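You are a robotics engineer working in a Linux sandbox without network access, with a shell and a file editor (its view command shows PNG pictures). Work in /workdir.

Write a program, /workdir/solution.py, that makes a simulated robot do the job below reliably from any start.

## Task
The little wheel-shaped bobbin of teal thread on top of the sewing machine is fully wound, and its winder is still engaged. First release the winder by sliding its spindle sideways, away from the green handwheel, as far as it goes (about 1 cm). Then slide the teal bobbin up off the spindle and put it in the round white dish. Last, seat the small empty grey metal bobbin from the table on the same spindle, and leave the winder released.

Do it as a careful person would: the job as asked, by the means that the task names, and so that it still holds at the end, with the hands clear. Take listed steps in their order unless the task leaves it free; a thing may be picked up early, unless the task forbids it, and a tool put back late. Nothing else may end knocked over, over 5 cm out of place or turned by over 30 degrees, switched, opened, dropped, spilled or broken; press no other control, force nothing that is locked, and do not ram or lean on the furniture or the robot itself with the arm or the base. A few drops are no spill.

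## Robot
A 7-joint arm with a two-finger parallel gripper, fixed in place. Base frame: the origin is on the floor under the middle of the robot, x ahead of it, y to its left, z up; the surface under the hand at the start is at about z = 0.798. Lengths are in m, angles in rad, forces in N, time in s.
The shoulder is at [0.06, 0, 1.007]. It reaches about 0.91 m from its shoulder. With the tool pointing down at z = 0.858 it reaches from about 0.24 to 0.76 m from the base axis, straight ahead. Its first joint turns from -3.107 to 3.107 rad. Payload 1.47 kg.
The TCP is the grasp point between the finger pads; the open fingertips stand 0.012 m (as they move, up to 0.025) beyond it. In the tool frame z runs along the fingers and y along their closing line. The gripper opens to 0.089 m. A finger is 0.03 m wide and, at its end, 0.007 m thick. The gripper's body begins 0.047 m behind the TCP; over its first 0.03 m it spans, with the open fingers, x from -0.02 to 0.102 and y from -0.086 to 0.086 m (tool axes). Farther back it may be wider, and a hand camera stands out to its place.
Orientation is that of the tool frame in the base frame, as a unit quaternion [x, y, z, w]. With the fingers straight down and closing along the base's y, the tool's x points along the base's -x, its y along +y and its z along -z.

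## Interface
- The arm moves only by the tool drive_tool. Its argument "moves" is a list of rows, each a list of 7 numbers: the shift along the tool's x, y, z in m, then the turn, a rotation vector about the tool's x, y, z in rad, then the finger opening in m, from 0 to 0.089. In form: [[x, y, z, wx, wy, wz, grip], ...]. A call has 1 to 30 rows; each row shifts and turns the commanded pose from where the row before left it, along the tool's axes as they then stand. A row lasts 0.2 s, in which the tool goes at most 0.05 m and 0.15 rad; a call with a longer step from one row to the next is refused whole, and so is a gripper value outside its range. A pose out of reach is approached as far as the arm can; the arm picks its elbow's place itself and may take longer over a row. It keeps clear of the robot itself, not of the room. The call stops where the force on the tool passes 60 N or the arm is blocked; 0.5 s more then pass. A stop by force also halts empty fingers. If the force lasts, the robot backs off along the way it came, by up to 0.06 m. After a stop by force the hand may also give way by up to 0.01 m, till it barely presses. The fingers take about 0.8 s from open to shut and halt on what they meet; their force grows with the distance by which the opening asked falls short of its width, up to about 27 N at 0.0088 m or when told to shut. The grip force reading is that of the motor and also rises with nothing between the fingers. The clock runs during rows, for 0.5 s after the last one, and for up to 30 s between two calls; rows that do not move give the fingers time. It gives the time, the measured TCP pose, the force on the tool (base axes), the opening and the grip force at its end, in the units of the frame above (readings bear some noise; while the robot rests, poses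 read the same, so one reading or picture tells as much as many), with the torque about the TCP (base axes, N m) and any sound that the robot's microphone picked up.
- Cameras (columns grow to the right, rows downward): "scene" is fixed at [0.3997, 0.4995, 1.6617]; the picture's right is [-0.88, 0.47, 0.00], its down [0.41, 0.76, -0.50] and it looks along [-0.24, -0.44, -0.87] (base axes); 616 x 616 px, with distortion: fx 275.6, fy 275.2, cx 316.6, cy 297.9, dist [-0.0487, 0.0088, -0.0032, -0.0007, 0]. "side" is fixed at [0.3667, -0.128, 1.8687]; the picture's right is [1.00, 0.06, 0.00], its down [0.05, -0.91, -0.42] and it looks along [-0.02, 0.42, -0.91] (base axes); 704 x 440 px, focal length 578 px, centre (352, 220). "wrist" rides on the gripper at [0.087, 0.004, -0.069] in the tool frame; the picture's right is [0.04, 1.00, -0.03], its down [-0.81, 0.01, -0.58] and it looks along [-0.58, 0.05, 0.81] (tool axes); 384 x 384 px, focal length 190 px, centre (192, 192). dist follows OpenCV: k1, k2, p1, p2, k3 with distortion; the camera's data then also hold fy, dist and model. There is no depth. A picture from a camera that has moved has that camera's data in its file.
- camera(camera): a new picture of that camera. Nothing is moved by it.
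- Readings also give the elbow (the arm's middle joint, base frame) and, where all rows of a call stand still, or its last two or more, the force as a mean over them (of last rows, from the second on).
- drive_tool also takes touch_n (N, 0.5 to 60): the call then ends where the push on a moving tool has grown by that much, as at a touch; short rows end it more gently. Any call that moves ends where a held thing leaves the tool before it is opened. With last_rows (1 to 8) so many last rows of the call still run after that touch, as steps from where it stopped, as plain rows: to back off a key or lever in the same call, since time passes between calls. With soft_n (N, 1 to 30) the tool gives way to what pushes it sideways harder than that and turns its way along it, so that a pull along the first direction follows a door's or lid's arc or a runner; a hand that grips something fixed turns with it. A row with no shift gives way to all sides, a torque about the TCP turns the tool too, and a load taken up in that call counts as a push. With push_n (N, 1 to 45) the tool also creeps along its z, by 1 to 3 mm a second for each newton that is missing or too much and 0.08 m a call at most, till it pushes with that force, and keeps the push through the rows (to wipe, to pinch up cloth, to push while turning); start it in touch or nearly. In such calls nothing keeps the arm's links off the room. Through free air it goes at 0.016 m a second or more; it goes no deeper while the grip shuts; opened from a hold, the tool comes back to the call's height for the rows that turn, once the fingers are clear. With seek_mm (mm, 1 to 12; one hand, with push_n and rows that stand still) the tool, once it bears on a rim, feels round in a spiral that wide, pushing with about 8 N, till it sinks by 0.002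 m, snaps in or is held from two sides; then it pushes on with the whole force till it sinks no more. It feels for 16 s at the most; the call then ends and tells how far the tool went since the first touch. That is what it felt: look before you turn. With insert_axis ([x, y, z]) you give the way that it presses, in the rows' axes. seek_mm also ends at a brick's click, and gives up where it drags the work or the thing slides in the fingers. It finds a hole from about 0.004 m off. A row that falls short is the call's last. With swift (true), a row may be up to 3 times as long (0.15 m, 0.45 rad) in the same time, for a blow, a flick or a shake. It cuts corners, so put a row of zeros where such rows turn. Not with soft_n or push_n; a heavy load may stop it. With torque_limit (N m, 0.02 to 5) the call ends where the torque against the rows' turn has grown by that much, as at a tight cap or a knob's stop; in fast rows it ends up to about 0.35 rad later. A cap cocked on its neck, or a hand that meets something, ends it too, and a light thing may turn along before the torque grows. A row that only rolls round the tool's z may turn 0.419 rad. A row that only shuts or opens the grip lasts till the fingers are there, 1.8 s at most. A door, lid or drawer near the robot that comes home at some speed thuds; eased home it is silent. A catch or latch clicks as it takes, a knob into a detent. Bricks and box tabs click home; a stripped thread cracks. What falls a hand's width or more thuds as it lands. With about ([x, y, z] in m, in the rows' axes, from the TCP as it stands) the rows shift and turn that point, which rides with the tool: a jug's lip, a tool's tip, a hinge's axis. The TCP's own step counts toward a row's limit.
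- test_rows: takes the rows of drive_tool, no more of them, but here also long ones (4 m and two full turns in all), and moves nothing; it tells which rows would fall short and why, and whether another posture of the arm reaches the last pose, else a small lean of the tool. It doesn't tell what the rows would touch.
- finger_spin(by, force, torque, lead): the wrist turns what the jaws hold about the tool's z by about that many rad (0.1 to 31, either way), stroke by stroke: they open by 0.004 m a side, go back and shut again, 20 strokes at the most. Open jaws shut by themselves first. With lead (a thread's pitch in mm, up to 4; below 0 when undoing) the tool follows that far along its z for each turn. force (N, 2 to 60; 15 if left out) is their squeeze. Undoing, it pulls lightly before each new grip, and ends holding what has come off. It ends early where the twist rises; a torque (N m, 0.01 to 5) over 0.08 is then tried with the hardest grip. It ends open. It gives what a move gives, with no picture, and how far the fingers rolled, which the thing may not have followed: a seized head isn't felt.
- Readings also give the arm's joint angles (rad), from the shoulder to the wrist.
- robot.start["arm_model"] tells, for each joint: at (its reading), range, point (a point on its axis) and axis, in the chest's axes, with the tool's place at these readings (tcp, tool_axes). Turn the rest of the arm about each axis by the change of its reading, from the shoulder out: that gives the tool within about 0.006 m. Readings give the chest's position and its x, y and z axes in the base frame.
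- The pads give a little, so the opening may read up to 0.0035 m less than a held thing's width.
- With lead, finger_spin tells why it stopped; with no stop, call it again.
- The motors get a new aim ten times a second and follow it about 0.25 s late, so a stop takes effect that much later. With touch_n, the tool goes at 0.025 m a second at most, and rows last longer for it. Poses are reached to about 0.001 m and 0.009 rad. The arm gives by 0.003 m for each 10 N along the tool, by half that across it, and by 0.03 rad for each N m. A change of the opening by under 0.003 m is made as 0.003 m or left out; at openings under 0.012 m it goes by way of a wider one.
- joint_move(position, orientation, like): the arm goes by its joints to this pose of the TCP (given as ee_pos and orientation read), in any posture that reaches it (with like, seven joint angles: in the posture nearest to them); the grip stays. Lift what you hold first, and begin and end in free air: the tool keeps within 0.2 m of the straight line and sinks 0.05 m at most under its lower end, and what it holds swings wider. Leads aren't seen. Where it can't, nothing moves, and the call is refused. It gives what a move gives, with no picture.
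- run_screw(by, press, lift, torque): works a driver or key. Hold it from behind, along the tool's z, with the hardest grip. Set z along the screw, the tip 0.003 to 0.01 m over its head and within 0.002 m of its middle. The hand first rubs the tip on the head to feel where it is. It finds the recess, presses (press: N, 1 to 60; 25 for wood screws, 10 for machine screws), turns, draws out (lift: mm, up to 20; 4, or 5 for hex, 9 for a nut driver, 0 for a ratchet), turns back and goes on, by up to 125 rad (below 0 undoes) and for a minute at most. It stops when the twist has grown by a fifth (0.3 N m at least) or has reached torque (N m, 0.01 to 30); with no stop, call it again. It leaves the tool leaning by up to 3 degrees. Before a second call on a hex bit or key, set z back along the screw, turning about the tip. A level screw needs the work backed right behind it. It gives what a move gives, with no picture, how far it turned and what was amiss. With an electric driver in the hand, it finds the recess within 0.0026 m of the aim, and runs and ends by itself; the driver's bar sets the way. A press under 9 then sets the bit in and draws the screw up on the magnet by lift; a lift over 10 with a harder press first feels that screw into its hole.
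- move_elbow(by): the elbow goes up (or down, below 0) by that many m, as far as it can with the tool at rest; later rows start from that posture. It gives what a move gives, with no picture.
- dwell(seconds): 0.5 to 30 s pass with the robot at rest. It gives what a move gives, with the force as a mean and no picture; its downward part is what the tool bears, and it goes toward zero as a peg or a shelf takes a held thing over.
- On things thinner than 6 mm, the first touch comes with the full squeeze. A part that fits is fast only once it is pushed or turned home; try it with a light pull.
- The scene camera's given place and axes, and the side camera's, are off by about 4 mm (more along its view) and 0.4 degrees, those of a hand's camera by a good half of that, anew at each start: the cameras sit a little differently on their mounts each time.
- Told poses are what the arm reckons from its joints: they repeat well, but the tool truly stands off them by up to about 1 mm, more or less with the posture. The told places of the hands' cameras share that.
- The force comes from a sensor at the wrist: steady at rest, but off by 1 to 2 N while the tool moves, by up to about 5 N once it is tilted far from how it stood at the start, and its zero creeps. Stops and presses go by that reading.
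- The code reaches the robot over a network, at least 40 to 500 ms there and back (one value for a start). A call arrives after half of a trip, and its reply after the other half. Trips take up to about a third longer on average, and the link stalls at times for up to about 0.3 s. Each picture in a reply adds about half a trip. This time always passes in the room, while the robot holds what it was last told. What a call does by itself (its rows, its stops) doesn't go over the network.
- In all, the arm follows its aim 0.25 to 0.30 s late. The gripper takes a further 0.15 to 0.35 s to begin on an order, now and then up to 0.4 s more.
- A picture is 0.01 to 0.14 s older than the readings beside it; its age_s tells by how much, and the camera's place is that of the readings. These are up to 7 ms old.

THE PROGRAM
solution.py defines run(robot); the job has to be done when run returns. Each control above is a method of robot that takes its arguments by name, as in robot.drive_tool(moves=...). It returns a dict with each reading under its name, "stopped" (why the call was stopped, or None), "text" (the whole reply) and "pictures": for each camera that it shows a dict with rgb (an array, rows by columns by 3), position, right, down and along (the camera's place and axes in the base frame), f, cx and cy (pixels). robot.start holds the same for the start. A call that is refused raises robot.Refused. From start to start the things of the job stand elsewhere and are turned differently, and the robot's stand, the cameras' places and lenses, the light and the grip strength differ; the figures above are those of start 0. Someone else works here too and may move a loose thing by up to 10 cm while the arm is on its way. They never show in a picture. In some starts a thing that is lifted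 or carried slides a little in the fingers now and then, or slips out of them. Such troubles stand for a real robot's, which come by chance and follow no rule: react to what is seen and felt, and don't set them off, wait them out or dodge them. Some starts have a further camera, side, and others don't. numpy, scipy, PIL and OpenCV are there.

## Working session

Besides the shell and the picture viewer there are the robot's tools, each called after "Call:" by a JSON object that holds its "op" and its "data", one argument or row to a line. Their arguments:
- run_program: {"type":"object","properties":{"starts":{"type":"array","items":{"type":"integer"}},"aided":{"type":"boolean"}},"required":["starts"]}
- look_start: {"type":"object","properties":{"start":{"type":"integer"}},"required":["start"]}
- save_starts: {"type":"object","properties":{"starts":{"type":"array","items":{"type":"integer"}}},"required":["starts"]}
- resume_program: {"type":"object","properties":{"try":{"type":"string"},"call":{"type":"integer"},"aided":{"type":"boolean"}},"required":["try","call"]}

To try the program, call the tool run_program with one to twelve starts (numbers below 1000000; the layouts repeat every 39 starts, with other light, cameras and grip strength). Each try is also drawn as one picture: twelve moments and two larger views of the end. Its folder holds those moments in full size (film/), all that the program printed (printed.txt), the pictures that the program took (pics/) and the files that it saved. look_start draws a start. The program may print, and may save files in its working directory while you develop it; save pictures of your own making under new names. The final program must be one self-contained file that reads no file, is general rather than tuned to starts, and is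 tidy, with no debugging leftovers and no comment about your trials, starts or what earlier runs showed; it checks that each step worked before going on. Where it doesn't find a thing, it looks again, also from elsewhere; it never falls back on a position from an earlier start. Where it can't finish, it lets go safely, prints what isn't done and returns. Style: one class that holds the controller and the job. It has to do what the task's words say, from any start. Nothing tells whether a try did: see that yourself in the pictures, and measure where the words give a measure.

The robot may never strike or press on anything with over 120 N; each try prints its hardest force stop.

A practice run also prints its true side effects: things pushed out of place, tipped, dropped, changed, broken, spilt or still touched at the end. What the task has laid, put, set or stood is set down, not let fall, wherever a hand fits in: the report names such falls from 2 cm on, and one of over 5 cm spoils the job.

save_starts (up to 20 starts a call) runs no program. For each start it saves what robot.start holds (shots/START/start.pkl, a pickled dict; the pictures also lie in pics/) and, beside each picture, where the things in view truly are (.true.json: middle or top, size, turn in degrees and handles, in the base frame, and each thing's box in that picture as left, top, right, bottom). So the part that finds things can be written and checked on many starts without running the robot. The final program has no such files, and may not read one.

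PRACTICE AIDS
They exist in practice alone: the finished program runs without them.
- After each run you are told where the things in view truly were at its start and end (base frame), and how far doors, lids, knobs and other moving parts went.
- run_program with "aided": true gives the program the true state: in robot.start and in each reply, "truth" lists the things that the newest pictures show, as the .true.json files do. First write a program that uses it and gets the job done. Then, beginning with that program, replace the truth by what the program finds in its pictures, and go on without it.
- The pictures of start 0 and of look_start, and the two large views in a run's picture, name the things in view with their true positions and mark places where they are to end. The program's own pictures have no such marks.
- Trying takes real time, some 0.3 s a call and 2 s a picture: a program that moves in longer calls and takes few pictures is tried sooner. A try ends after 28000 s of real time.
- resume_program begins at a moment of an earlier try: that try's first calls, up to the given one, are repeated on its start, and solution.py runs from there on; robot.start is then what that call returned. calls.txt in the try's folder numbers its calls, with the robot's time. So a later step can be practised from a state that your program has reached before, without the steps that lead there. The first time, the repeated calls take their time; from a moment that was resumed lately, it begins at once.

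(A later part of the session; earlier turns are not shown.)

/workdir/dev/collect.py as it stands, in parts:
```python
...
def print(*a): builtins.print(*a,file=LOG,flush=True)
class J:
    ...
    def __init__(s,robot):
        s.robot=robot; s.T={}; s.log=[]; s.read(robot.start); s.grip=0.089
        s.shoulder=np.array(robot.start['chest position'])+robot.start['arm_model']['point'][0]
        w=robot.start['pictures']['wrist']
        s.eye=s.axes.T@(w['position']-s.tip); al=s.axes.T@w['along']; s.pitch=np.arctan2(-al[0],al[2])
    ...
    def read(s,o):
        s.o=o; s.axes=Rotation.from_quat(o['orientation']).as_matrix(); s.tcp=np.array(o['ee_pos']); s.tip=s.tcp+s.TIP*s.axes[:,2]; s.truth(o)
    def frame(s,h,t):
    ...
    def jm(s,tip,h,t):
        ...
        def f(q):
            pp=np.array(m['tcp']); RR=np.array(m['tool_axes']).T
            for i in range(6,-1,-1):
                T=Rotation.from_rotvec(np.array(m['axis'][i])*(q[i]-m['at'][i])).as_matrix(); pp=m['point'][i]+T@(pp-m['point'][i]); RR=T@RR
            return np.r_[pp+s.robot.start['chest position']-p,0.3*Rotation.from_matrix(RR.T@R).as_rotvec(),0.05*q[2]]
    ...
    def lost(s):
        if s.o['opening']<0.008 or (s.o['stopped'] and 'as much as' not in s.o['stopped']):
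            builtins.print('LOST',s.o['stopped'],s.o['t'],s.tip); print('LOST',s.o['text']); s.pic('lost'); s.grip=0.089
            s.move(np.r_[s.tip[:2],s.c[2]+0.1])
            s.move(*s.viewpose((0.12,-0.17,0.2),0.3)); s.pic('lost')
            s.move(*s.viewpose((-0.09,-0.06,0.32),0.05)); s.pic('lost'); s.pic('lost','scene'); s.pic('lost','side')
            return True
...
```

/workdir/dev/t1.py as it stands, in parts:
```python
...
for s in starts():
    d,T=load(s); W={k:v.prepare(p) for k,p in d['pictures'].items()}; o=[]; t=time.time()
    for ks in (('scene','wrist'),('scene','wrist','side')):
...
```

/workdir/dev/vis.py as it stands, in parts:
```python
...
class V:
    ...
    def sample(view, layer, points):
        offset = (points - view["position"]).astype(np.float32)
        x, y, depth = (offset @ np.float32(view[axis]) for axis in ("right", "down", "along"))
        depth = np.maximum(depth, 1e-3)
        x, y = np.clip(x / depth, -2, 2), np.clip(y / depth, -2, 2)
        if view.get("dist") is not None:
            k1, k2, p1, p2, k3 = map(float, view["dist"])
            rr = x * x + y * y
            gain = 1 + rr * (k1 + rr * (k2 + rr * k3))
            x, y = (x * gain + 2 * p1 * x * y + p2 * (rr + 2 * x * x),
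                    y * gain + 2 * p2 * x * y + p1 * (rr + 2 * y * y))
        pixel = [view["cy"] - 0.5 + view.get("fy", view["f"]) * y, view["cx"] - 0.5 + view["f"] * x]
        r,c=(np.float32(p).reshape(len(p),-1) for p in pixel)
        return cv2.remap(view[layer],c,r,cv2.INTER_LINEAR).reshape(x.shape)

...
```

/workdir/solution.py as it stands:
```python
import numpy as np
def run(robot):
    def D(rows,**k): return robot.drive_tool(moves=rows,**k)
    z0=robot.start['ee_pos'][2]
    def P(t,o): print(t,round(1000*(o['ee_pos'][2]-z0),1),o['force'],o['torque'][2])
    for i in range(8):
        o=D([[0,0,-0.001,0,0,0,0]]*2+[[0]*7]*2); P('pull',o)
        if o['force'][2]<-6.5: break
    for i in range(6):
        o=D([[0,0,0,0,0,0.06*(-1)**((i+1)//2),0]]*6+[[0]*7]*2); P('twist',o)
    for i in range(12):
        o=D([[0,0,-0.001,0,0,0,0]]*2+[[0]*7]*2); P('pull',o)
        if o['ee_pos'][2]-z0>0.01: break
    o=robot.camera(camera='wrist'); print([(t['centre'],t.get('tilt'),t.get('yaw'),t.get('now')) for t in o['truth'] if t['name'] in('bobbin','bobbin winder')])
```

```bash
cd /workdir/dev; cat > main.py <<'E'
"""Change the bobbin on a sewing machine's winder.

The wrist camera finds the round things (bobbins, dish, winder disc) by their
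outlines, and touch settles heights and ends of travel. A pose of the hand is
the place of its fingertips, a heading (where its camera points out) and a lean.
"""

import cv2
import numpy as np
from scipy.optimize import least_squares
from scipy.spatial.transform import Rotation

UP = np.array([0.0, 0.0, 1.0])


class BobbinChanger:
    """The controller and the job."""

    # The hand, in tool axes from the middle of the fingertips.
    FINGERTIP = 0.025
    FINGER_HALF_WIDTH = 0.0125
    OPEN = 0.036
    WRIST = np.array([-0.076, 0.0, -0.272])
    WRIST_REACH = 0.638
    HAND_BALLS = np.array([(0, -0.016, -0.012, 0.015), (0, 0.016, -0.012, 0.015), (0, -0.025, -0.035, 0.018),
                           (0, 0.025, -0.035, 0.018), (0, -0.05, -0.09, 0.03), (0, 0.05, -0.09, 0.03),
                           (0.085, 0, -0.095, 0.028), (0, 0, -0.15, 0.062), (0, 0, -0.21, 0.05), (0, 0, -0.27, 0.055)])

    # The things. The machine's axes start on the winder disc: toward the handwheel, toward its back, up.
    BOBBIN_HEIGHT = 0.0117
    SPINDLE_HEIGHT = 0.018
    MACHINE_HEIGHT = 0.275
    ROUGH_TABLE_HEIGHT = 0.798
    DISH_FLOOR = 0.008
    DISH_RADIUS = 0.059
    MACHINE_BOXES = (((-0.34, -0.087, -1), (0.055, 0.087, -0.205)), ((-0.31, -0.05, -1), (0.055, 0.06, -0.007)),
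                     ((-0.06, -0.085, -1), (0.08, 0.06, -0.007)), ((-0.108, 0.009, -1), (-0.076, 0.041, 0.051)))

    # Outlines: the contrast that counts as half an edge, and level arcs as (radius, height, from, to),
    # where -1 is the side away from the camera and 1 the side toward it.
    BOBBIN = 0.2, ((0.0031, 0.0, -1, 1), (0.0103, 0.0, -1, 1), (0.0103, -0.0112, 0.4, 1))
    DISC = 0.6, ((0.012, 0.0, -0.9, 0.1), (0.012, -0.0035, 0.1, 1))
    LOADED_DISC = 0.2, ((0.0103, BOBBIN_HEIGHT, -1, 1), (0.012, -0.0035, 0.1, 1))
    DISH = 0.05, ((DISH_RADIUS, 0.028, -1, 1),)

    def __init__(self, robot):
        self.robot = robot
        self.grip = self.OPEN
        self.read(robot.start)
        self.heading = self.lean = None
        self.shoulder = np.add(robot.start["chest position"], robot.start["arm_model"]["point"][0])
        wrist = robot.start["pictures"]["wrist"]
        gaze = self.axes.T @ wrist["along"]
        self.eye = self.axes.T @ (wrist["position"] - self.tip)
        self.eye_pitch = np.arctan2(-gaze[0], gaze[2])
        self.eye_error = np.zeros(3)
        self.origin = self.machine_axes = self.facing = self.work_lean = None
        self.winder = self.dish = self.stored = self.held = None
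        self.clutter = np.zeros((0, 3))

    # ---------------------------------------------------------------- moving

    def read(self, reply):
        self.axes = Rotation.from_quat(reply["orientation"]).as_matrix()
        self.tip = np.array(reply["ee_pos"]) + self.FINGERTIP * self.axes[:, 2]
        self.opening = reply["opening"]
        return reply.get("stopped")

    def holding(self):
        return self.grip == 0 and self.opening > 0.008

    @staticmethod
    def tool_axes(heading, lean):
        ahead = np.array([np.cos(heading), np.sin(heading), 0.0])
        return np.c_[ahead, np.cross(ahead, UP), -UP] @ Rotation.from_rotvec([0, lean, 0]).as_matrix()

    def bearing(self, point):
        return np.arctan2(point[1] - self.shoulder[1], point[0] - self.shoulder[0])

    def stretch(self, tip, heading, lean):
        return np.linalg.norm(tip + self.tool_axes(heading, lean) @ self.WRIST - self.shoulder)

    def jaws(self, opening):
        self.grip = opening
        self.read(self.robot.drive_tool(moves=[[0, 0, 0, 0, 0, 0, opening]]))

    def drive(self, tip, heading=None, lean=None, step=0.03, rest=0, **limits):
        """Drive the fingertips along a straight line; tell why they stopped, if they did."""
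        first = np.r_[self.tip, self.heading, self.lean]
        last = np.r_[tip, self.heading if heading is None else heading, self.lean if lean is None else lean]
        count = int(max(np.linalg.norm((last - first)[:3]) / step, np.linalg.norm((last - first)[3:]) / 0.11)) + 1
        axes, tcp, rows = self.axes, self.tip - self.FINGERTIP * self.axes[:, 2], []
        for pose in np.linspace(first, last, count + 1)[1:]:
            next_axes = self.tool_axes(*pose[3:])
            next_tcp = pose[:3] - self.FINGERTIP * next_axes[:, 2]
            turn = Rotation.from_matrix(axes.T @ next_axes).as_rotvec()
            rows.append(np.r_[axes.T @ (next_tcp - tcp), turn, self.grip].tolist())
            axes, tcp = next_axes, next_tcp
        rows += [[0, 0, 0, 0, 0, 0, self.grip]] * rest
        stopped = None
        while rows and not stopped:
            stopped, rows = self.read(self.robot.drive_tool(moves=rows[:30], **limits)), rows[30:]
        self.heading, self.lean = min(np.linspace(last, first, 4 * count + 1)[:, 3:],
                                      key=lambda pose: np.linalg.norm(self.tool_axes(*pose) - self.axes) // 0.03)
        return stopped

    def move(self, tip, heading=None, lean=None, **options):
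        """Move through free air. Losing a load does not end the move; meeting something does."""
        loaded = self.holding()
        stopped = self.drive(tip, heading, lean, **options)
        if stopped and loaded:
            self.jaws(0)
            if not self.holding():
                stopped = self.drive(tip, heading, lean, **options)
        if stopped:
            raise RuntimeError(f"the arm was stopped on its way ({stopped})")

    def travel(self, tip, heading, lean):
        """Go up, across and down again, clear of the machine."""
        level = max(self.origin[2] + 0.075, tip[2])
        if self.tip[2] < level - 0.005:
            self.move(np.r_[self.tip[:2], level])
        self.move(np.r_[tip[:2], level], heading, lean)
        self.move(tip, heading, lean)

    def swing(self, tip, heading, lean):
        """Go to a pose by the joints, elbow up and wrist unwound."""
        model, axes = self.robot.start["arm_model"], self.tool_axes(heading, lean)
        tcp = tip - self.FINGERTIP * axes[:, 2]

        def miss(angles):
            place, turned = np.array(model["tcp"]), np.array(model["tool_axes"]).T
            for joint in reversed(range(7)):
                turn = Rotation.from_rotvec(np.multiply(model["axis"][joint], angles[joint] - model["at"][joint]))
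                place = model["point"][joint] + turn.apply(place - model["point"][joint])
                turned = turn.as_matrix() @ turned
            return np.r_[place + self.robot.start["chest position"] - tcp,
                         0.3 * Rotation.from_matrix(turned.T @ axes).as_rotvec(), 0.05 * angles[2]]

        posture = least_squares(miss, [self.bearing(tcp), 0, 0, 1.2, 0, 2.2, 0]).x
        stopped = self.read(self.robot.joint_move(position=tcp.tolist(), like=posture.tolist(),
                                                  orientation=Rotation.from_matrix(axes).as_quat().tolist()))
        if stopped:
            raise RuntimeError(f"the arm was stopped on its way ({stopped})")
        self.heading, self.lean = heading, lean

    def settle(self, tip):
        """Bring the fingertips exactly over a place."""
        self.move(tip, step=0.003, rest=2)
        for _ in range(4):
            if np.linalg.norm((tip - self.tip)[:2]) < 0.0004:
                break
            self.move((self.tip + tip) / 2, rest=2)

    def touch(self, tip, force):
        """Creep toward a place; tell whether something pushed back with that force."""
        return bool(self.drive(tip, step=max(0.0008, np.linalg.norm(tip - self.tip) / 29), touch_n=force))

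    def push_home(self, goal, way, slack, forces):
        """Push harder each time, till the fingertips are at the goal and go no farther."""
        for force in forces:
            before = self.tip
            touched = self.touch(before + way * (max((goal - before) @ way, 0) + slack + 0.0005 * force), force)
            if (self.tip - goal) @ way > 2 * slack:
                return False
            if touched and (goal - self.tip) @ way < slack and (self.tip - before) @ way < 0.001:
                return True
        return (goal - self.tip) @ way < slack

    def clear_heading(self, tip):
        """The heading that keeps the hand farthest from everything around a place."""
        def cost(heading):
            balls = tip + self.HAND_BALLS[:, :3] @ self.tool_axes(heading, self.work_lean).T
            local = (balls - self.origin) @ self.machine_axes.T
            gaps = [np.linalg.norm(local - np.clip(local, *box), axis=1) for box in self.MACHINE_BOXES]
            rim = self.dish + self.DISH_RADIUS * self.ring(48) + 0.028 * UP
            for tops in (rim, self.clutter):
                apart = np.maximum(balls[:, None] - tops, [-np.inf, -np.inf, 0])
                gaps.append(np.linalg.norm(apart, axis=2).min(axis=1, initial=1.0))
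            gaps = np.r_[(gaps - self.HAND_BALLS[:, 3]).min(axis=1),
                         self.WRIST_REACH - self.stretch(np.r_[tip[:2], self.origin[2] + 0.075], heading, self.work_lean)]
            return np.sum(np.maximum(1 - gaps / 0.02, 0) ** 2) + 0.02 * abs(heading - self.bearing(tip))

        return min(self.bearing(tip) + np.linspace(-2.6, 2.6, 53), key=cost)

    # ---------------------------------------------------------------- seeing

    @staticmethod
    def prepare(picture):
        """Add layers for brightness and for the colours of the job, freed of the picture's cast."""
        rgb = cv2.GaussianBlur(picture["rgb"].astype(np.float32), (0, 0), 0.6)
        grey, unclipped = rgb.mean(axis=2), rgb.max(axis=2) < 250
        white = np.median(rgb[unclipped & (grey >= np.percentile(grey[unclipped], 75))], axis=0)
        red, green, blue = np.moveaxis(np.log(rgb / white + 0.05), 2, 0)
        light = grey / white.mean()
        sage = np.clip(10 * light - 1, 0, 1) * np.clip(10 * np.minimum(green - red - 0.06, green - blue + 0.16), 0, 1)
        return dict(picture, shade=np.log(grey + 15), green=sage, teal=(green + blue) / 2 - red,
                    pale=np.clip(4 * light - 1.6, 0, 1) * (1 - sage), dark=np.clip(2.5 - 5 * light, 0, 1),
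                    wood=np.minimum(red - green - 0.12, red - blue - 0.24))

    def look(self):
        """A new view from the wrist camera, set right for the error of its mount."""
        view = self.prepare(self.robot.camera(camera="wrist")["pictures"]["wrist"])
        return dict(view, position=view["position"] - self.axes @ self.eye_error, tip=self.tip, axes=self.axes)

    def viewpoint(self, eye, slant):
        """The hand pose that has the camera at a place in machine axes, looking down at a slant."""
        lean = self.eye_pitch - slant
        return self.origin + eye @ self.machine_axes - self.tool_axes(self.facing, lean) @ self.eye, self.facing, lean

    @staticmethod
    def sample(view, layer, points):
        """The values of a layer where points of the room appear in a view."""
        offset = (points - view["position"]).astype(np.float32)
        x, y, depth = (offset @ np.float32(view[axis]) for axis in ("right", "down", "along"))
        x, y = (np.clip(side / np.maximum(depth, 1e-3), -2, 2) for side in (x, y))
        if view.get("dist") is not None:
            k1, k2, p1, p2, k3 = map(float, view["dist"])
            rr = x * x + y * y
            gain = 1 + rr * (k1 + rr * (k2 + rr * k3))
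            x, y = (x * gain + 2 * p1 * x * y + p2 * (rr + 2 * x * x),
                    y * gain + 2 * p2 * x * y + p1 * (rr + 2 * y * y))
        columns = np.float32(view["cx"] - 0.5 + view["f"] * x).reshape(len(x), -1)
        rows = np.float32(view["cy"] - 0.5 + view.get("fy", view["f"]) * y).reshape(len(x), -1)
        return cv2.remap(view[layer], columns, rows, cv2.INTER_LINEAR).reshape(x.shape)

    @staticmethod
    def grid(*axes):
        return np.stack(np.meshgrid(*axes, indexing="ij"), axis=-1).reshape(-1, len(axes))

    @staticmethod
    def ring(count):
        angle = np.arange(count) * 2 * np.pi / count
        return np.c_[np.cos(angle), np.sin(angle), np.zeros(count)]

    def search(self, score, centre, span, step):
        """The best trial around a centre and its score, on ever finer grids."""
        span = np.array(span, float)
        step = step + np.zeros_like(span)
        for _ in range(3):
            trials = centre + step * self.grid(*(np.arange(-n, n + 1) for n in np.round(span / step)))
            values = np.concatenate([score(trials[i:i + 4000]) for i in range(0, len(trials), 4000)])
            centre, span, step = trials[np.argmax(values)], np.minimum(span, 1.4 * step), step / 3
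        return centre, values.max()

    def outline_score(self, views, outline):
        """Scores places (with a change of radius, if given) by the edges along an outline."""
        contrast, arcs = outline
        ring = self.ring(32)

        def score(trials):
            total = 0
            for view in views:
                toward = view["position"] - trials[:, :3].mean(axis=0)
                gap = 1.1 * np.linalg.norm(toward) / view["f"]
                side = np.clip(ring @ toward / np.linalg.norm(toward[:2]), -1, 1)
                spokes = [ring[(first <= side) & (side <= last)] for _, _, first, last in arcs]
                points = np.concatenate([arc[0] * part + arc[1] * UP for arc, part in zip(arcs, spokes)])
                outward = np.concatenate(spokes)
                points = trials[:, None, :3] + points + trials[:, 3:].sum(axis=1)[:, None, None] * outward
                across, along = (np.abs(self.sample(view, "shade", points + gap * way)
                                        - self.sample(view, "shade", points - gap * way))
                                 for way in (outward, np.cross(UP, outward)))
                total = total + ((across - along) / (across + along + contrast)).mean(axis=1)
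            return total / len(views)

        return score

    def fit(self, views, outline, centre, span, step=0.001):
        return self.search(self.outline_score(views, outline), centre, span, step)

    def machine_score(self, views, height):
        """Scores poses (x, y, yaw) of the machine by its green ends, pale top and dark spools."""
        marks = (("green", 1.0, self.grid((-0.295, -0.265, -0.235), (-0.035, 0.005, 0.045), (-0.01, -0.11))),
                 ("green", 0.6, self.grid((0.068,), (-0.025, 0.003, 0.031), (-0.04, -0.08))),
                 ("green", 0.2, self.grid((-0.02, 0.0), (-0.07,), (-0.067,))),
                 ("pale", 0.6, self.grid((-0.2, -0.16, -0.04, 0.035), (-0.03, 0.03), (-0.005,))),
                 ("dark", 0.3, np.array([[-0.092, 0.025, 0.015], [0.0, 0.0, 0.0]])))

        def score(poses):
            along = np.c_[np.cos(poses[:, 2]), np.sin(poses[:, 2]), np.zeros(len(poses))]
            axes = np.stack([along, np.cross(UP, along), np.broadcast_to(UP, along.shape)], axis=1)
            origin = np.c_[poses[:, :2], np.full(len(poses), height)][:, None]
            return sum(weight * self.sample(view, layer, origin + points @ axes).mean(axis=1)
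                       for layer, weight, points in marks for view in views) / len(views)

        return score

    def calibrate(self, views):
        """Find the error of the wrist camera's mount from where the open fingertips appear."""
        edges = (((-0.008, 0.001, 0.0), (0.01, 0.001, 0.0), (0, -1, 0)),
                 ((0.0128, 0.0035, 0.0), (0.0128, 0.007, 0.0), (0.7, 0, 0.7)),
                 ((0.0128, 0.008, -0.002), (0.0128, 0.008, -0.015), (0, 1, 0)),
                 ((0.0128, 0.009, -0.0176), (0.0128, 0.0115, -0.0176), (0.7, 0, 0.7)),
                 ((0.0128, 0.012, -0.02), (0.0128, 0.012, -0.035), (0, 1, 0)))
        outline = np.concatenate([np.linspace(first, last, 6) for first, last, _ in edges]) + [0, self.OPEN / 2, 0]
        outward = 0.0007 * np.repeat([way for _, _, way in edges], 6, axis=0)
        sides = [(sign, (outline + sign * outward) * [1, finger, 1]) for sign in (1, -1) for finger in (1, -1)]

        def score(shifts):
            return sum(sign * self.sample(view, "shade", view["tip"] + (shifts[:, None] + points) @ view["axes"].T)
                       for sign, points in sides for view in views).mean(axis=1)

        shift, _ = self.search(score, np.zeros(3), (0.016, 0.012, 0.016), 0.001)
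        self.eye_error += shift
        for view in views:
            view["position"] = view["position"] - view["axes"] @ shift

    def has_thread(self, view, top):
        """Whether teal thread shows under a bobbin's top flange."""
        ring, toward = self.ring(32), (view["position"] - top) * [1, 1, 0]
        near = ring[ring @ toward > 0.7 * np.linalg.norm(toward)]
        return self.sample(view, "teal", top - 0.006 * UP + 0.0095 * near).mean() > 0.17

    # ---------------------------------------------------------------- finding

    def set_machine(self, place, yaw):
        self.origin = self.winder = place
        self.machine_axes = Rotation.from_rotvec(yaw * UP).as_matrix().T
        self.facing = self.bearing(place) + (yaw + 1.5 * np.pi - self.bearing(place)) % (2 * np.pi) - np.pi
        self.work_lean = next((lean for lean in np.arange(0, 0.4, 0.02)
                               if self.stretch(place + 0.045 * UP, self.facing, lean) < self.WRIST_REACH), 0.4)

    def find_machine(self):
        """Find the machine roughly, then from above; look round the room if it does not show."""
        height = self.ROUGH_TABLE_HEIGHT + self.MACHINE_HEIGHT
        views = [self.prepare(picture) for picture in self.robot.start["pictures"].values()]
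        self.jaws(self.OPEN)
        for bearing in (None, 0.7, 0.0, 1.4, -0.7, -1.4, 2.1, -2.1):
            if bearing is not None:
                self.swing(np.r_[0.35 * np.cos(bearing), 0.35 * np.sin(bearing), height + 0.22], bearing, self.eye_pitch)
                views = [self.look()]
            pose, score = self.search(self.machine_score(views, height), np.r_[self.shoulder[:2], 0],
                                      (0.8, 0.8, np.pi), (0.025, 0.025, 0.1))
            if score < 0.8:
                continue
            self.set_machine(np.r_[pose[:2], height], pose[2])
            try:
                self.swing(*self.viewpoint(np.array([-0.09, -0.06, 0.32]), 0.05))
            except self.robot.Refused:
                continue
            pose, score = self.search(self.machine_score([self.look()], height), pose,
                                      (0.15, 0.15, 0.6), (0.01, 0.01, 0.04))
            if score > 1.5:
                self.set_machine(np.r_[pose[:2], height], pose[2])
                return
        raise RuntimeError("the sewing machine was not found")

    def find_on_spindle(self):
        """The top of the teal bobbin on the spindle, or None."""
        self.jaws(self.OPEN)
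        for aside in (0.0, 0.025):
            top, views = self.winder + self.SPINDLE_HEIGHT * UP, []
            for back, up, span in ((-0.05, 0.07, 0.035), (-0.045, 0.03, 0.008), (0.0, 0.022, 0.008)):
                self.move(top + [aside, back, up] @ self.machine_axes, self.facing, self.work_lean)
                views.append(self.look())
                if len(views) == 3:
                    self.calibrate(views)
                    span = 0.018
                guess = np.r_[top[:2], self.winder[2] + self.SPINDLE_HEIGHT]
                found, score = self.fit(views, self.BOBBIN, guess, (span, span, 0.024), (0.0012, 0.0012, 0.002))
                if score > 0.27:
                    top = found
            if score > 0.27 and self.has_thread(views[-1], top):
                return top
        return None

    def find_disc(self, outline):
        """Measure the winder's disc from several sides, ending over it."""
        for aside in (0.0, 0.015):
            views = []
            for offset in ((aside, -0.045, 0.032), (0.035, aside - 0.02, 0.032), (aside, 0.0, 0.036)):
                self.move(self.winder + offset @ self.machine_axes, self.facing, self.work_lean)
                views.append(self.look())
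            found, score = self.fit(views, outline, self.winder, (0.015, 0.015, 0.01))
            if score > 0.27:
                return found
        raise RuntimeError("the winder does not look as it should")

    def survey(self, along, back, height):
        """Two views down on a spot in machine axes; wooden things there are noted as obstacles."""
        self.travel(*self.viewpoint(np.array([along + 0.06, back + 0.04, height]), 0.3))
        views = [self.look()]
        self.move(*self.viewpoint(np.array([along - 0.06, back + 0.04, height]), 0.3))
        views.append(self.look())
        around = np.arange(-0.25, 0.25, 0.005)
        tops = self.origin + self.grid(along + around, back + around, [0.026 - self.MACHINE_HEIGHT]) @ self.machine_axes
        self.clutter = tops[np.all([self.sample(view, "wood", tops) > 0 for view in views], axis=0)]
        return views

    def spot_dish(self, views, guess, span, step, least):
        """Note the middle of the dish's floor if its rim shows near a guess."""
        found, score = self.fit(views, self.DISH, np.r_[guess, 0], (span, span, 0, 0.007), step)
        if score > least:
            self.dish = found[:3]
        return score > least

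    def find_dish(self):
        for along, back, height in ((-0.05, -0.22, 0.16), (0.1, -0.22, 0.1), (-0.27, -0.22, 0.16), (0.17, 0.0, 0.2)):
            guess = self.origin + [along, back, self.DISH_FLOOR - self.MACHINE_HEIGHT] @ self.machine_axes
            if self.spot_dish(self.survey(along, back, height), guess, 0.22, 0.003, 0.36):
                return
        raise RuntimeError("the white dish was not found")

    # ---------------------------------------------------------------- handling

    def grip_on_spindle(self, top):
        """Take the bobbin on the spindle by its flanges, clear of the wider disc below."""
        self.settle(top + 0.008 * UP)
        for depth in (0.0115, 0.009, 0.007):
            self.touch(top - depth * UP, 3)
            self.jaws(0)
            if self.holding() and self.opening < 0.023:
                return
            self.jaws(self.OPEN)
        raise RuntimeError("the bobbin on the spindle could not be gripped")

    def slide_winder(self, distance):
        """Slide the spindle by the gripped bobbin away from the handwheel, up to its stop."""
        away = -self.machine_axes[0]
        if not self.push_home(self.tip + distance * away, away, 0.004, (6, 9, 18, 30, 48)):
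            self.jaws(self.OPEN)
            raise RuntimeError("the winder did not come to its stop")

    def pull_off(self):
        """Pull the gripped bobbin straight up, twisting it to and fro if it sits tight."""
        clear = self.tip + 0.024 * UP
        if self.touch(clear, 8):
            for twist in (0.3, -0.3) * 6:
                if self.tip[2] > clear[2] - 0.003 or not self.holding():
                    break
                self.drive(self.tip + 0.003 * UP, self.facing + twist)
        self.move(clear + 0.005 * UP, self.facing, step=0.003)

    def fetch(self, teal):
        """Search the table and the machine's top for a loose bobbin, and pick it up."""
        table = -self.MACHINE_HEIGHT
        spots = ((0.08, -0.22, 0.04, table), (-0.1, -0.22, 0.04, table), (-0.04, 0.0, 0.22, -0.0035),
                 (0.17, -0.02, 0.2, table), (-0.3, -0.22, 0.04, table))
        for along, back, height, surface in spots * 2:
            others = [] if self.stored is None else [self.stored]
            for _ in range(3):
                self.grip = self.OPEN
                outline = self.outline_score(self.survey(along, back, height), self.BOBBIN)

                def score(tops):
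                    return outline(tops) - sum(np.linalg.norm((tops - other)[:, :2], axis=1) < 0.02 for other in others)

                guess = self.origin + [along, back, surface + self.BOBBIN_HEIGHT] @ self.machine_axes
                top, found = self.search(score, guess, (0.18, 0.18, 0), 0.0016)
                if found < 0.2:
                    break
                if self.pick_up(top, teal):
                    return
                others.append(top)
        raise RuntimeError(f"the {'teal' if teal else 'empty'} bobbin was not found")

    def pick_up(self, top, teal):
        """Close in on a loose bobbin and grip it; False if it is gone or is the other one."""
        self.travel(top + 0.12 * UP, self.clear_heading(top - self.BOBBIN_HEIGHT * UP), self.work_lean)
        for above in (0.04, 0.006):
            top, score = self.fit([self.look()], self.BOBBIN, top, (0.012, 0.012, 0))
            if score < 0.22:
                return False
            self.move(top + above * UP)
        if not self.touch(top - 0.022 * UP, 2.5):
            return False
        corner = self.FINGER_HALF_WIDTH * np.sin(self.lean)
        top = self.tip + (self.BOBBIN_HEIGHT - corner) * UP
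        self.move(self.tip + 0.0007 * UP)
        view = self.look()
        top, score = self.fit([view], self.BOBBIN, top, (0.004, 0.004, 0))
        if score < 0.25 or self.has_thread(view, top) != teal:
            return False
        self.jaws(0)
        top, _ = self.fit([self.look()], self.BOBBIN, top, (0.005, 0.005, 0))
        self.held = self.axes.T @ (top - self.tip)
        self.move(self.tip + 0.03 * UP, step=0.01)
        return True

    def lay_in_dish(self):
        """Set the held bobbin down in the dish; tell whether it is seen lying there."""
        self.find_dish()
        self.travel(self.dish + 0.13 * UP, self.clear_heading(self.dish), self.work_lean)
        for above, least in ((0.05, 0.33), (0.016, 0.27)):
            if not self.holding() or not self.spot_dish([self.look()], self.dish, 0.02, 0.0015, least):
                return False
            self.move(self.dish + above * UP)
        touched = self.touch(self.dish - 0.012 * UP, 2.5)
        if not touched or not self.spot_dish([self.look()], self.dish, 0.015, 0.001, 0.2):
            return False
        self.jaws(0.028)
        self.move(self.dish + 0.07 * UP, step=0.015)
        views = [self.look()]
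        self.move(self.dish + 0.13 * UP)
        views.append(self.look())
        top, score = self.fit(views, self.BOBBIN, self.dish + self.BOBBIN_HEIGHT * UP, (0.03, 0.03, 0.004))
        if score < 0.22 or not self.spot_dish(views[1:], self.dish, 0.02, 0.0015, 0.33):
            return False
        self.stored = top
        return True

    def look_at_held(self, height=None):
        """The held bobbin's foot from the fingertips: as slid along the fingers, or at a felt height."""
        outline = self.outline_score([self.look()], self.BOBBIN)
        if height is None:
            held, score = self.search(lambda trials: outline(self.tip + trials @ self.axes.T),
                                      self.held, (0, 0.003, 0.016), 0.0007)
        else:
            top, score = self.search(outline, np.r_[self.tip[:2], height], (0.014, 0.014, 0), 0.0007)
            held = self.axes.T @ (top - self.tip)
        if score > 0.22:
            self.held = held
        return self.axes @ self.held - self.BOBBIN_HEIGHT * UP

    def thread_on_spindle(self):
        """Lower the held bobbin over the spindle till that holds it sideways; False if it is lost."""
        self.travel(self.winder + [0, -0.045, 0.04] @ self.machine_axes, self.facing, self.work_lean)
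        if not self.holding():
            return False
        self.winder = self.find_disc(self.DISC)
        point = self.winder + self.SPINDLE_HEIGHT * UP
        foot = self.look_at_held()
        for along, back in ((0, 0), (0, 0), (0, 1), (0, -1), (1, 0), (-1, 0), (0, 2), (0, -2)):
            aim = point - foot + 0.002 * np.array([along, back, 0]) @ self.machine_axes
            self.settle(aim + 0.006 * UP)
            if not self.holding():
                return False
            touched = self.touch(aim - 0.008 * UP, 3)
            stop = self.tip
            if self.touch(stop - 0.004 * self.machine_axes[1], 3):
                self.move(stop, step=0.001)
                self.touch(stop - 0.02 * UP, 10)
                return True
            if touched:
                foot = self.look_at_held(point[2] + self.BOBBIN_HEIGHT)
            self.move(self.tip + 0.008 * UP)
        raise RuntimeError("the empty bobbin did not go onto the spindle")

    def press_down(self):
        """Let go of the bobbin on the spindle and press it home with the fingertips."""
        centre = self.tip + self.axes @ self.held
        seat = np.r_[centre[:2], self.winder[2] + self.BOBBIN_HEIGHT + 0.008 * np.sin(self.lean)]
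        self.jaws(0.03)
        self.move(seat + 0.022 * UP, step=0.01)
        self.jaws(0.013)
        self.settle(seat + 0.02 * UP)
        seated = self.push_home(seat, -UP, 0.002, (12, 20, 35, 50, 55))
        self.move(seat + 0.024 * UP, step=0.01)
        if not seated:
            raise RuntimeError("the empty bobbin did not go home")

    # ---------------------------------------------------------------- the job

    def release_winder(self):
        self.find_machine()
        top = self.find_on_spindle()
        if top is None:
            raise RuntimeError("the teal bobbin was not found on the winder")
        self.origin = top - self.SPINDLE_HEIGHT * UP
        self.grip_on_spindle(top)
        self.slide_winder(0.012)
        self.winder = np.r_[self.tip[:2], self.origin[2]]

    def store_teal_bobbin(self):
        for _ in range(4):
            self.pull_off()
            top = None if self.holding() else self.find_on_spindle()
            if top is None:
                break
            self.grip_on_spindle(top)
        else:
            self.jaws(self.OPEN)
            raise RuntimeError("the teal bobbin did not come off the spindle")
        self.winder = self.find_disc(self.DISC)
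        self.origin = np.r_[self.origin[:2], self.winder[2]]
        for _ in range(5):
            if not self.holding():
                self.fetch(teal=True)
            if self.lay_in_dish():
                return
        raise RuntimeError("the teal bobbin did not get into the dish")

    def seat_empty_bobbin(self):
        released = self.winder
        for _ in range(5):
            self.fetch(teal=False)
            if self.holding() and self.thread_on_spindle():
                break
        else:
            raise RuntimeError("the empty bobbin kept slipping away")
        for _ in range(2):
            self.slide_winder((self.winder - released) @ self.machine_axes[0])
            self.press_down()
            self.jaws(self.OPEN)
            astray = (self.find_disc(self.LOADED_DISC) - released) @ self.machine_axes[0]
            if astray < 0.0015:
                return
            self.winder = released + astray * self.machine_axes[0]
            self.grip_on_spindle(self.winder + (self.BOBBIN_HEIGHT + 0.003) * UP)
        self.slide_winder(astray)
        self.jaws(self.OPEN)

    def withdraw(self):
        """Set down on the machine whatever is still held, and take the hand away."""
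        if self.heading is None or self.origin is None:
            return
        if self.holding():
            rest = self.origin + [0.025, -0.025, 0] @ self.machine_axes
            self.travel(rest + 0.02 * UP, self.facing, self.work_lean)
            self.touch(rest - 0.015 * UP, 2.5)
            self.jaws(0.028)
        self.travel(self.origin + [0, -0.2, 0.075] @ self.machine_axes, self.facing, self.work_lean)
        self.move(self.tip + 0.1 * UP)

    def run(self):
        steps = [(self.release_winder, "release the winder"),
                 (self.store_teal_bobbin, "put the teal bobbin in the dish"),
                 (self.seat_empty_bobbin, "seat the empty bobbin on the released winder")]
        troubles = RuntimeError, self.robot.Refused
        try:
            while steps:
                steps[0][0]()
                steps.pop(0)
        except troubles as trouble:
            print(f"Stopped: {trouble}. Not done: {'; '.join(name for _, name in steps)}.")
        try:
            self.withdraw()
        except troubles as trouble:
            print(f"The hand is not clear: {trouble}.")


def run(robot):
    BobbinChanger(robot).run()
E
cat > wrap.py <<'E'


# ---- development wrapper
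import pickle, time, functools, traceback
np.set_printoptions(precision=1, suppress=True, linewidth=200)
def run(robot):
    LOG=open('log.txt','w'); T={}; pics=[]; depth=[0]; stack=[]
    def log(*a): print(' '*depth[0]+str(a[0]),*a[1:],file=LOG,flush=True)
    def truth(o):
        for t in o.get('truth') or []:
            T['dish2' if t['name']=='sorting dish' and 'top' not in t else t['name']]=t
    class R:
        start=robot.start; Refused=robot.Refused
        def __getattr__(s,n):
            def f(**k):
                o=getattr(robot,n)(**k); truth(o); s.last=o
                if n=='camera':
                    pics.append(dict(tag=stack[-1],pic=o['pictures'][k['camera']],T=dict(T),tip=J.tip,axes=J.axes,opening=J.opening,err=J.eye_error.copy()))
                    log('PIC',len(pics)-1,*[(m[0],fmt(np.array(T[m]['centre'])),T[m]['tilt']) for m in('bobbin','empty bobbin') if m in T],T.get('bobbin winder',{}).get('now'))
                elif (o.get('stopped') and 'as much as' not in o['stopped']) or 'sound' in o['text']: log('TEXT',o.get('stopped'),[l for l in o['text'].split('\n') if 'sound' in l])
                return o
            return f
    truth(robot.start); r=R(); J=BobbinChanger(r); W0=[]
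    def fmt(x):
        if isinstance(x,np.ndarray) and x.shape in((3,),(4,)):
            if x[2]>0.5 and abs(x[2]-1)<0.6 and J.origin is not None:
                if not W0 and 'bobbin winder' in T:
                    w=T['bobbin winder']; a=np.array(w['axis']); a/=np.linalg.norm(a); W0.extend([np.array(w['centre']),np.array([a,np.cross(UP,a),UP])])
                c,M=W0 or (J.origin,J.machine_axes); return 'm'+str(1000*np.r_[M@(x[:3]-c),x[3:]])
            return str(1000*x)
        if isinstance(x,(float,np.floating)): return '%.4g'%x
        if isinstance(x,tuple) and len(x)==2 and isinstance(x[0],np.ndarray): return fmt(x[0])+' SCORE %.2f'%x[1]
        if isinstance(x,(bool,np.bool_,int,type(None))): return str(x)
        return '.'
    def wrap(n,quiet):
        g=getattr(J,n)
        def f(*a,**k):
            if not quiet: log('>'+n,*map(fmt,a)); stack.append(n); depth[0]+=1
            try: v=g(*a,**k)
            finally:
                if not quiet: depth[0]-=1; stack.pop()
            if n=='drive': log('drive t=%.0f'%r.last['t'],fmt(J.tip),'err',1000*(J.machine_axes@(J.tip-a[0])),'F',r.last['force'],'op',J.opening,k.get('touch_n',''),'STOP' if v else '')
            elif n=='jaws': log('jaws',a[0],J.opening,r.last['force'])
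            elif n=='clear_heading': log('heading %.2f'%(v-J.bearing(a[0])),len(J.clutter))
            else: log('<'+n,stack[-1:] if quiet else '',fmt(v),*(['held',fmt(J.held)] if n in('pick_up','look_at_held') else []))
            return v
        setattr(J,n,f)
    for n in 'drive jaws search has_thread clear_heading'.split(): wrap(n,True)
    skip='drive jaws search has_thread clear_heading read holding tool_axes bearing stretch move travel touch settle prepare look viewpoint sample grid ring fit run'.split()
    for n,g in vars(BobbinChanger).items():
        if callable(g) and not n.startswith('_') and n not in skip and not n.endswith('_score'): wrap(n,False)
    if 'hook' in globals(): hook(J,r,T,log)
    t=time.process_time()
    try: J.run()
    finally:
        log('END t',r.last.get('t'),'cpu %.0f'%(time.process_time()-t),'lean',J.work_lean); pickle.dump(pics,open('log.pkl','wb'))
E
cat main.py wrap.py > ../solution.py; cd ..; python3 -c "import solution"; df -h /workdir | tail -1
```

```text
/dev/vda        252G  1.8G   80G   3% /
```

Call:
{"op": "run_program", "data": {
  "starts": [14,22],
  "aided": true
}}

```text
start 14: the program ran to its end; ended at 162 s after 107 calls; force stops 1, the hardest at 61 N; side effects: none; picture: runs/013_start14/film.png
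truly, at the start (base frame, m): bobbin winder middle [0.473, 0.392, 1.073], slid to 0.012 (shut 0.0, open 0.012); bobbin middle [0.473, 0.392, 1.086], turned -41.0 degrees; sorting dish top [0.252, 0.283, 0.806], turned -108.0 degrees; empty bobbin middle [0.51, 0.171, 0.804], turned 9.0 degrees; bobbin winder spindle top [0.473, 0.392, 1.073], turned -41.0 degrees; stitch length dial middle [0.419, 0.346, 1.006], turned to -30.0 degrees (shut -90.0, open 90.0); handwheel middle [0.524, 0.352, 1.013], turned to -0.0 degrees (shut 0.0, open 360.0); spool of thread middle [0.42, 0.471, 1.1], turned -41.0 degrees; sewing machine power key middle [0.445, 0.328, 0.92], slid to -0.0 (shut 0.0, open 0.003); reverse key middle [0.421, 0.349, 0.92], slid to -0.0 (shut 0.0, open 0.003); sew key middle [0.398, 0.369, 0.92], slid to -0.0 (shut 0.0, open 0.003); take-up lever middle [0.259, 0.526, 1.054], slid to 0.0001 (shut 0.0, open 0.05); felt dusting block middle [0.388, 0.127, 0.812], turned 43.0 degrees
truly, at the end (base frame, m): bobbin winder middle [0.464, 0.4, 1.073], slid to 0.0007 (shut 0.0, open 0.012); bobbin middle [0.252, 0.283, 0.811], turned -47.0 degrees; sorting dish top [0.252, 0.283, 0.806], turned -108.0 degrees; empty bobbin middle [0.464, 0.399, 1.079], turned 37.0 degrees; bobbin winder spindle top [0.464, 0.4, 1.073], turned -41.0 degrees; stitch length dial middle [0.419, 0.346, 1.006], turned to -30.0 degrees (shut -90.0, open 90.0); spool of thread middle [0.42, 0.471, 1.1], turned -41.0 degrees; handwheel middle [0.524, 0.352, 1.013], turned to -0.0 degrees (shut 0.0, open 360.0); take-up lever middle [0.259, 0.526, 1.054], slid to 0.0001 (shut 0.0, open 0.05); sewing machine power key middle [0.445, 0.328, 0.92], slid to -0.0 (shut 0.0, open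 0.003); sew key middle [0.398, 0.369, 0.92], slid to -0.0 (shut 0.0, open 0.003); sewing machine middle [0.366, 0.486, 0.962], turned -41.0 degrees
truly, parts that move: bobbin winder slides from 0 (shut) to 12 (open) mm: 12 at the start, -0 to 12 on the way, 0.7 at the end; stitch length dial turns from -90 (shut) to 90 (open) degrees: -30 at the start, -30 to -30 on the way, -30 at the end; handwheel turns from 0 (shut) to 360 (open) degrees: -0 at the start, -0 to -0 on the way, -0 at the end; sewing machine power key slides from 0 (shut) to 3 (open) mm: -0 at the start, -0 to -0 on the way, -0 at the end; reverse key slides from 0 (shut) to 3 (open) mm: -0 at the start, -0 to -0 on the way, -0 at the end; sew key slides from 0 (shut) to 3 (open) mm: -0 at the start, -0 to -0 on the way, -0 at the end; take-up lever slides from 0 (shut) to 50 (open) mm: 0.1 at the start, 0.1 to 0.1 on the way, 0.1 at the end; bobbin cover slides from 0 (shut) to 38 (open) mm: 0 at the start, 0 to 0 on the way, 0 at the end

start 22: the program ran to its end; ended at 185 s after 101 calls; force stops 1, the hardest at 60 N; side effects: none; picture: runs/013_start22/film.png
truly, at the start (base frame, m): bobbin winder middle [0.067, 0.657, 1.07], slid to 0.012 (shut 0.0, open 0.012); bobbin middle [0.067, 0.657, 1.083], turned 5.0 degrees; sorting dish top [0.002, 0.434, 0.803], turned -120.0 degrees; empty bobbin middle [0.228, 0.477, 0.801], turned 100.0 degrees; bobbin winder spindle top [0.067, 0.657, 1.07], turned 5.0 degrees
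truly, at the end (base frame, m): bobbin winder middle [0.055, 0.656, 1.07], slid to 0.0 (shut 0.0, open 0.012); bobbin middle [0.003, 0.434, 0.808], turned 8.0 degrees; sorting dish top [0.003, 0.434, 0.803], turned -120.0 degrees; empty bobbin middle [0.055, 0.656, 1.075], turned 124.0 degrees; bobbin winder spindle top [0.055, 0.656, 1.07], turned 5.0 degrees; stitch length dial middle [0.063, 0.586, 1.003], turned to -30.0 degrees (shut -90.0, open 90.0); spool of thread middle [-0.027, 0.674, 1.096], turned 5.0 degrees; handwheel middle [0.132, 0.665, 1.01], turned to -0.0 degrees (shut 0.0, open 360.0); sewing machine power key middle [0.094, 0.592, 0.917], slid to -0.0 (shut 0.0, open 0.003); sew key middle [0.032, 0.587, 0.917], slid to -0.0 (shut 0.0, open 0.003); sewing machine middle [-0.074, 0.645, 0.958], turned 5.0 degrees
truly, parts that move: bobbin winder slides from 0 (shut) to 12 (open) mm: 12 at the start, -0 to 12 on the way, 0 at the end; stitch length dial turns from -90 (shut) to 90 (open) degrees: -30 at the start, -30 to -30 on the way, -30 at the end; handwheel turns from 0 (shut) to 360 (open) degrees: -0 at the start, -0 to -0 on the way, -0 at the end; bobbin cover slides from 0 (shut) to 38 (open) mm: 0 at the start, 0 to 0 on the way, 0 at the end; sewing machine power key slides from 0 (shut) to 3 (open) mm: -0 at the start, -0 to -0 on the way, -0 at the end; reverse key slides from 0 (shut) to 3 (open) mm: -0 at the start, -0 to -0 on the way, -0 at the end; sew key slides from 0 (shut) to 3 (open) mm: -0 at the start, -0 to -0 on the way, -0 at the end
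```

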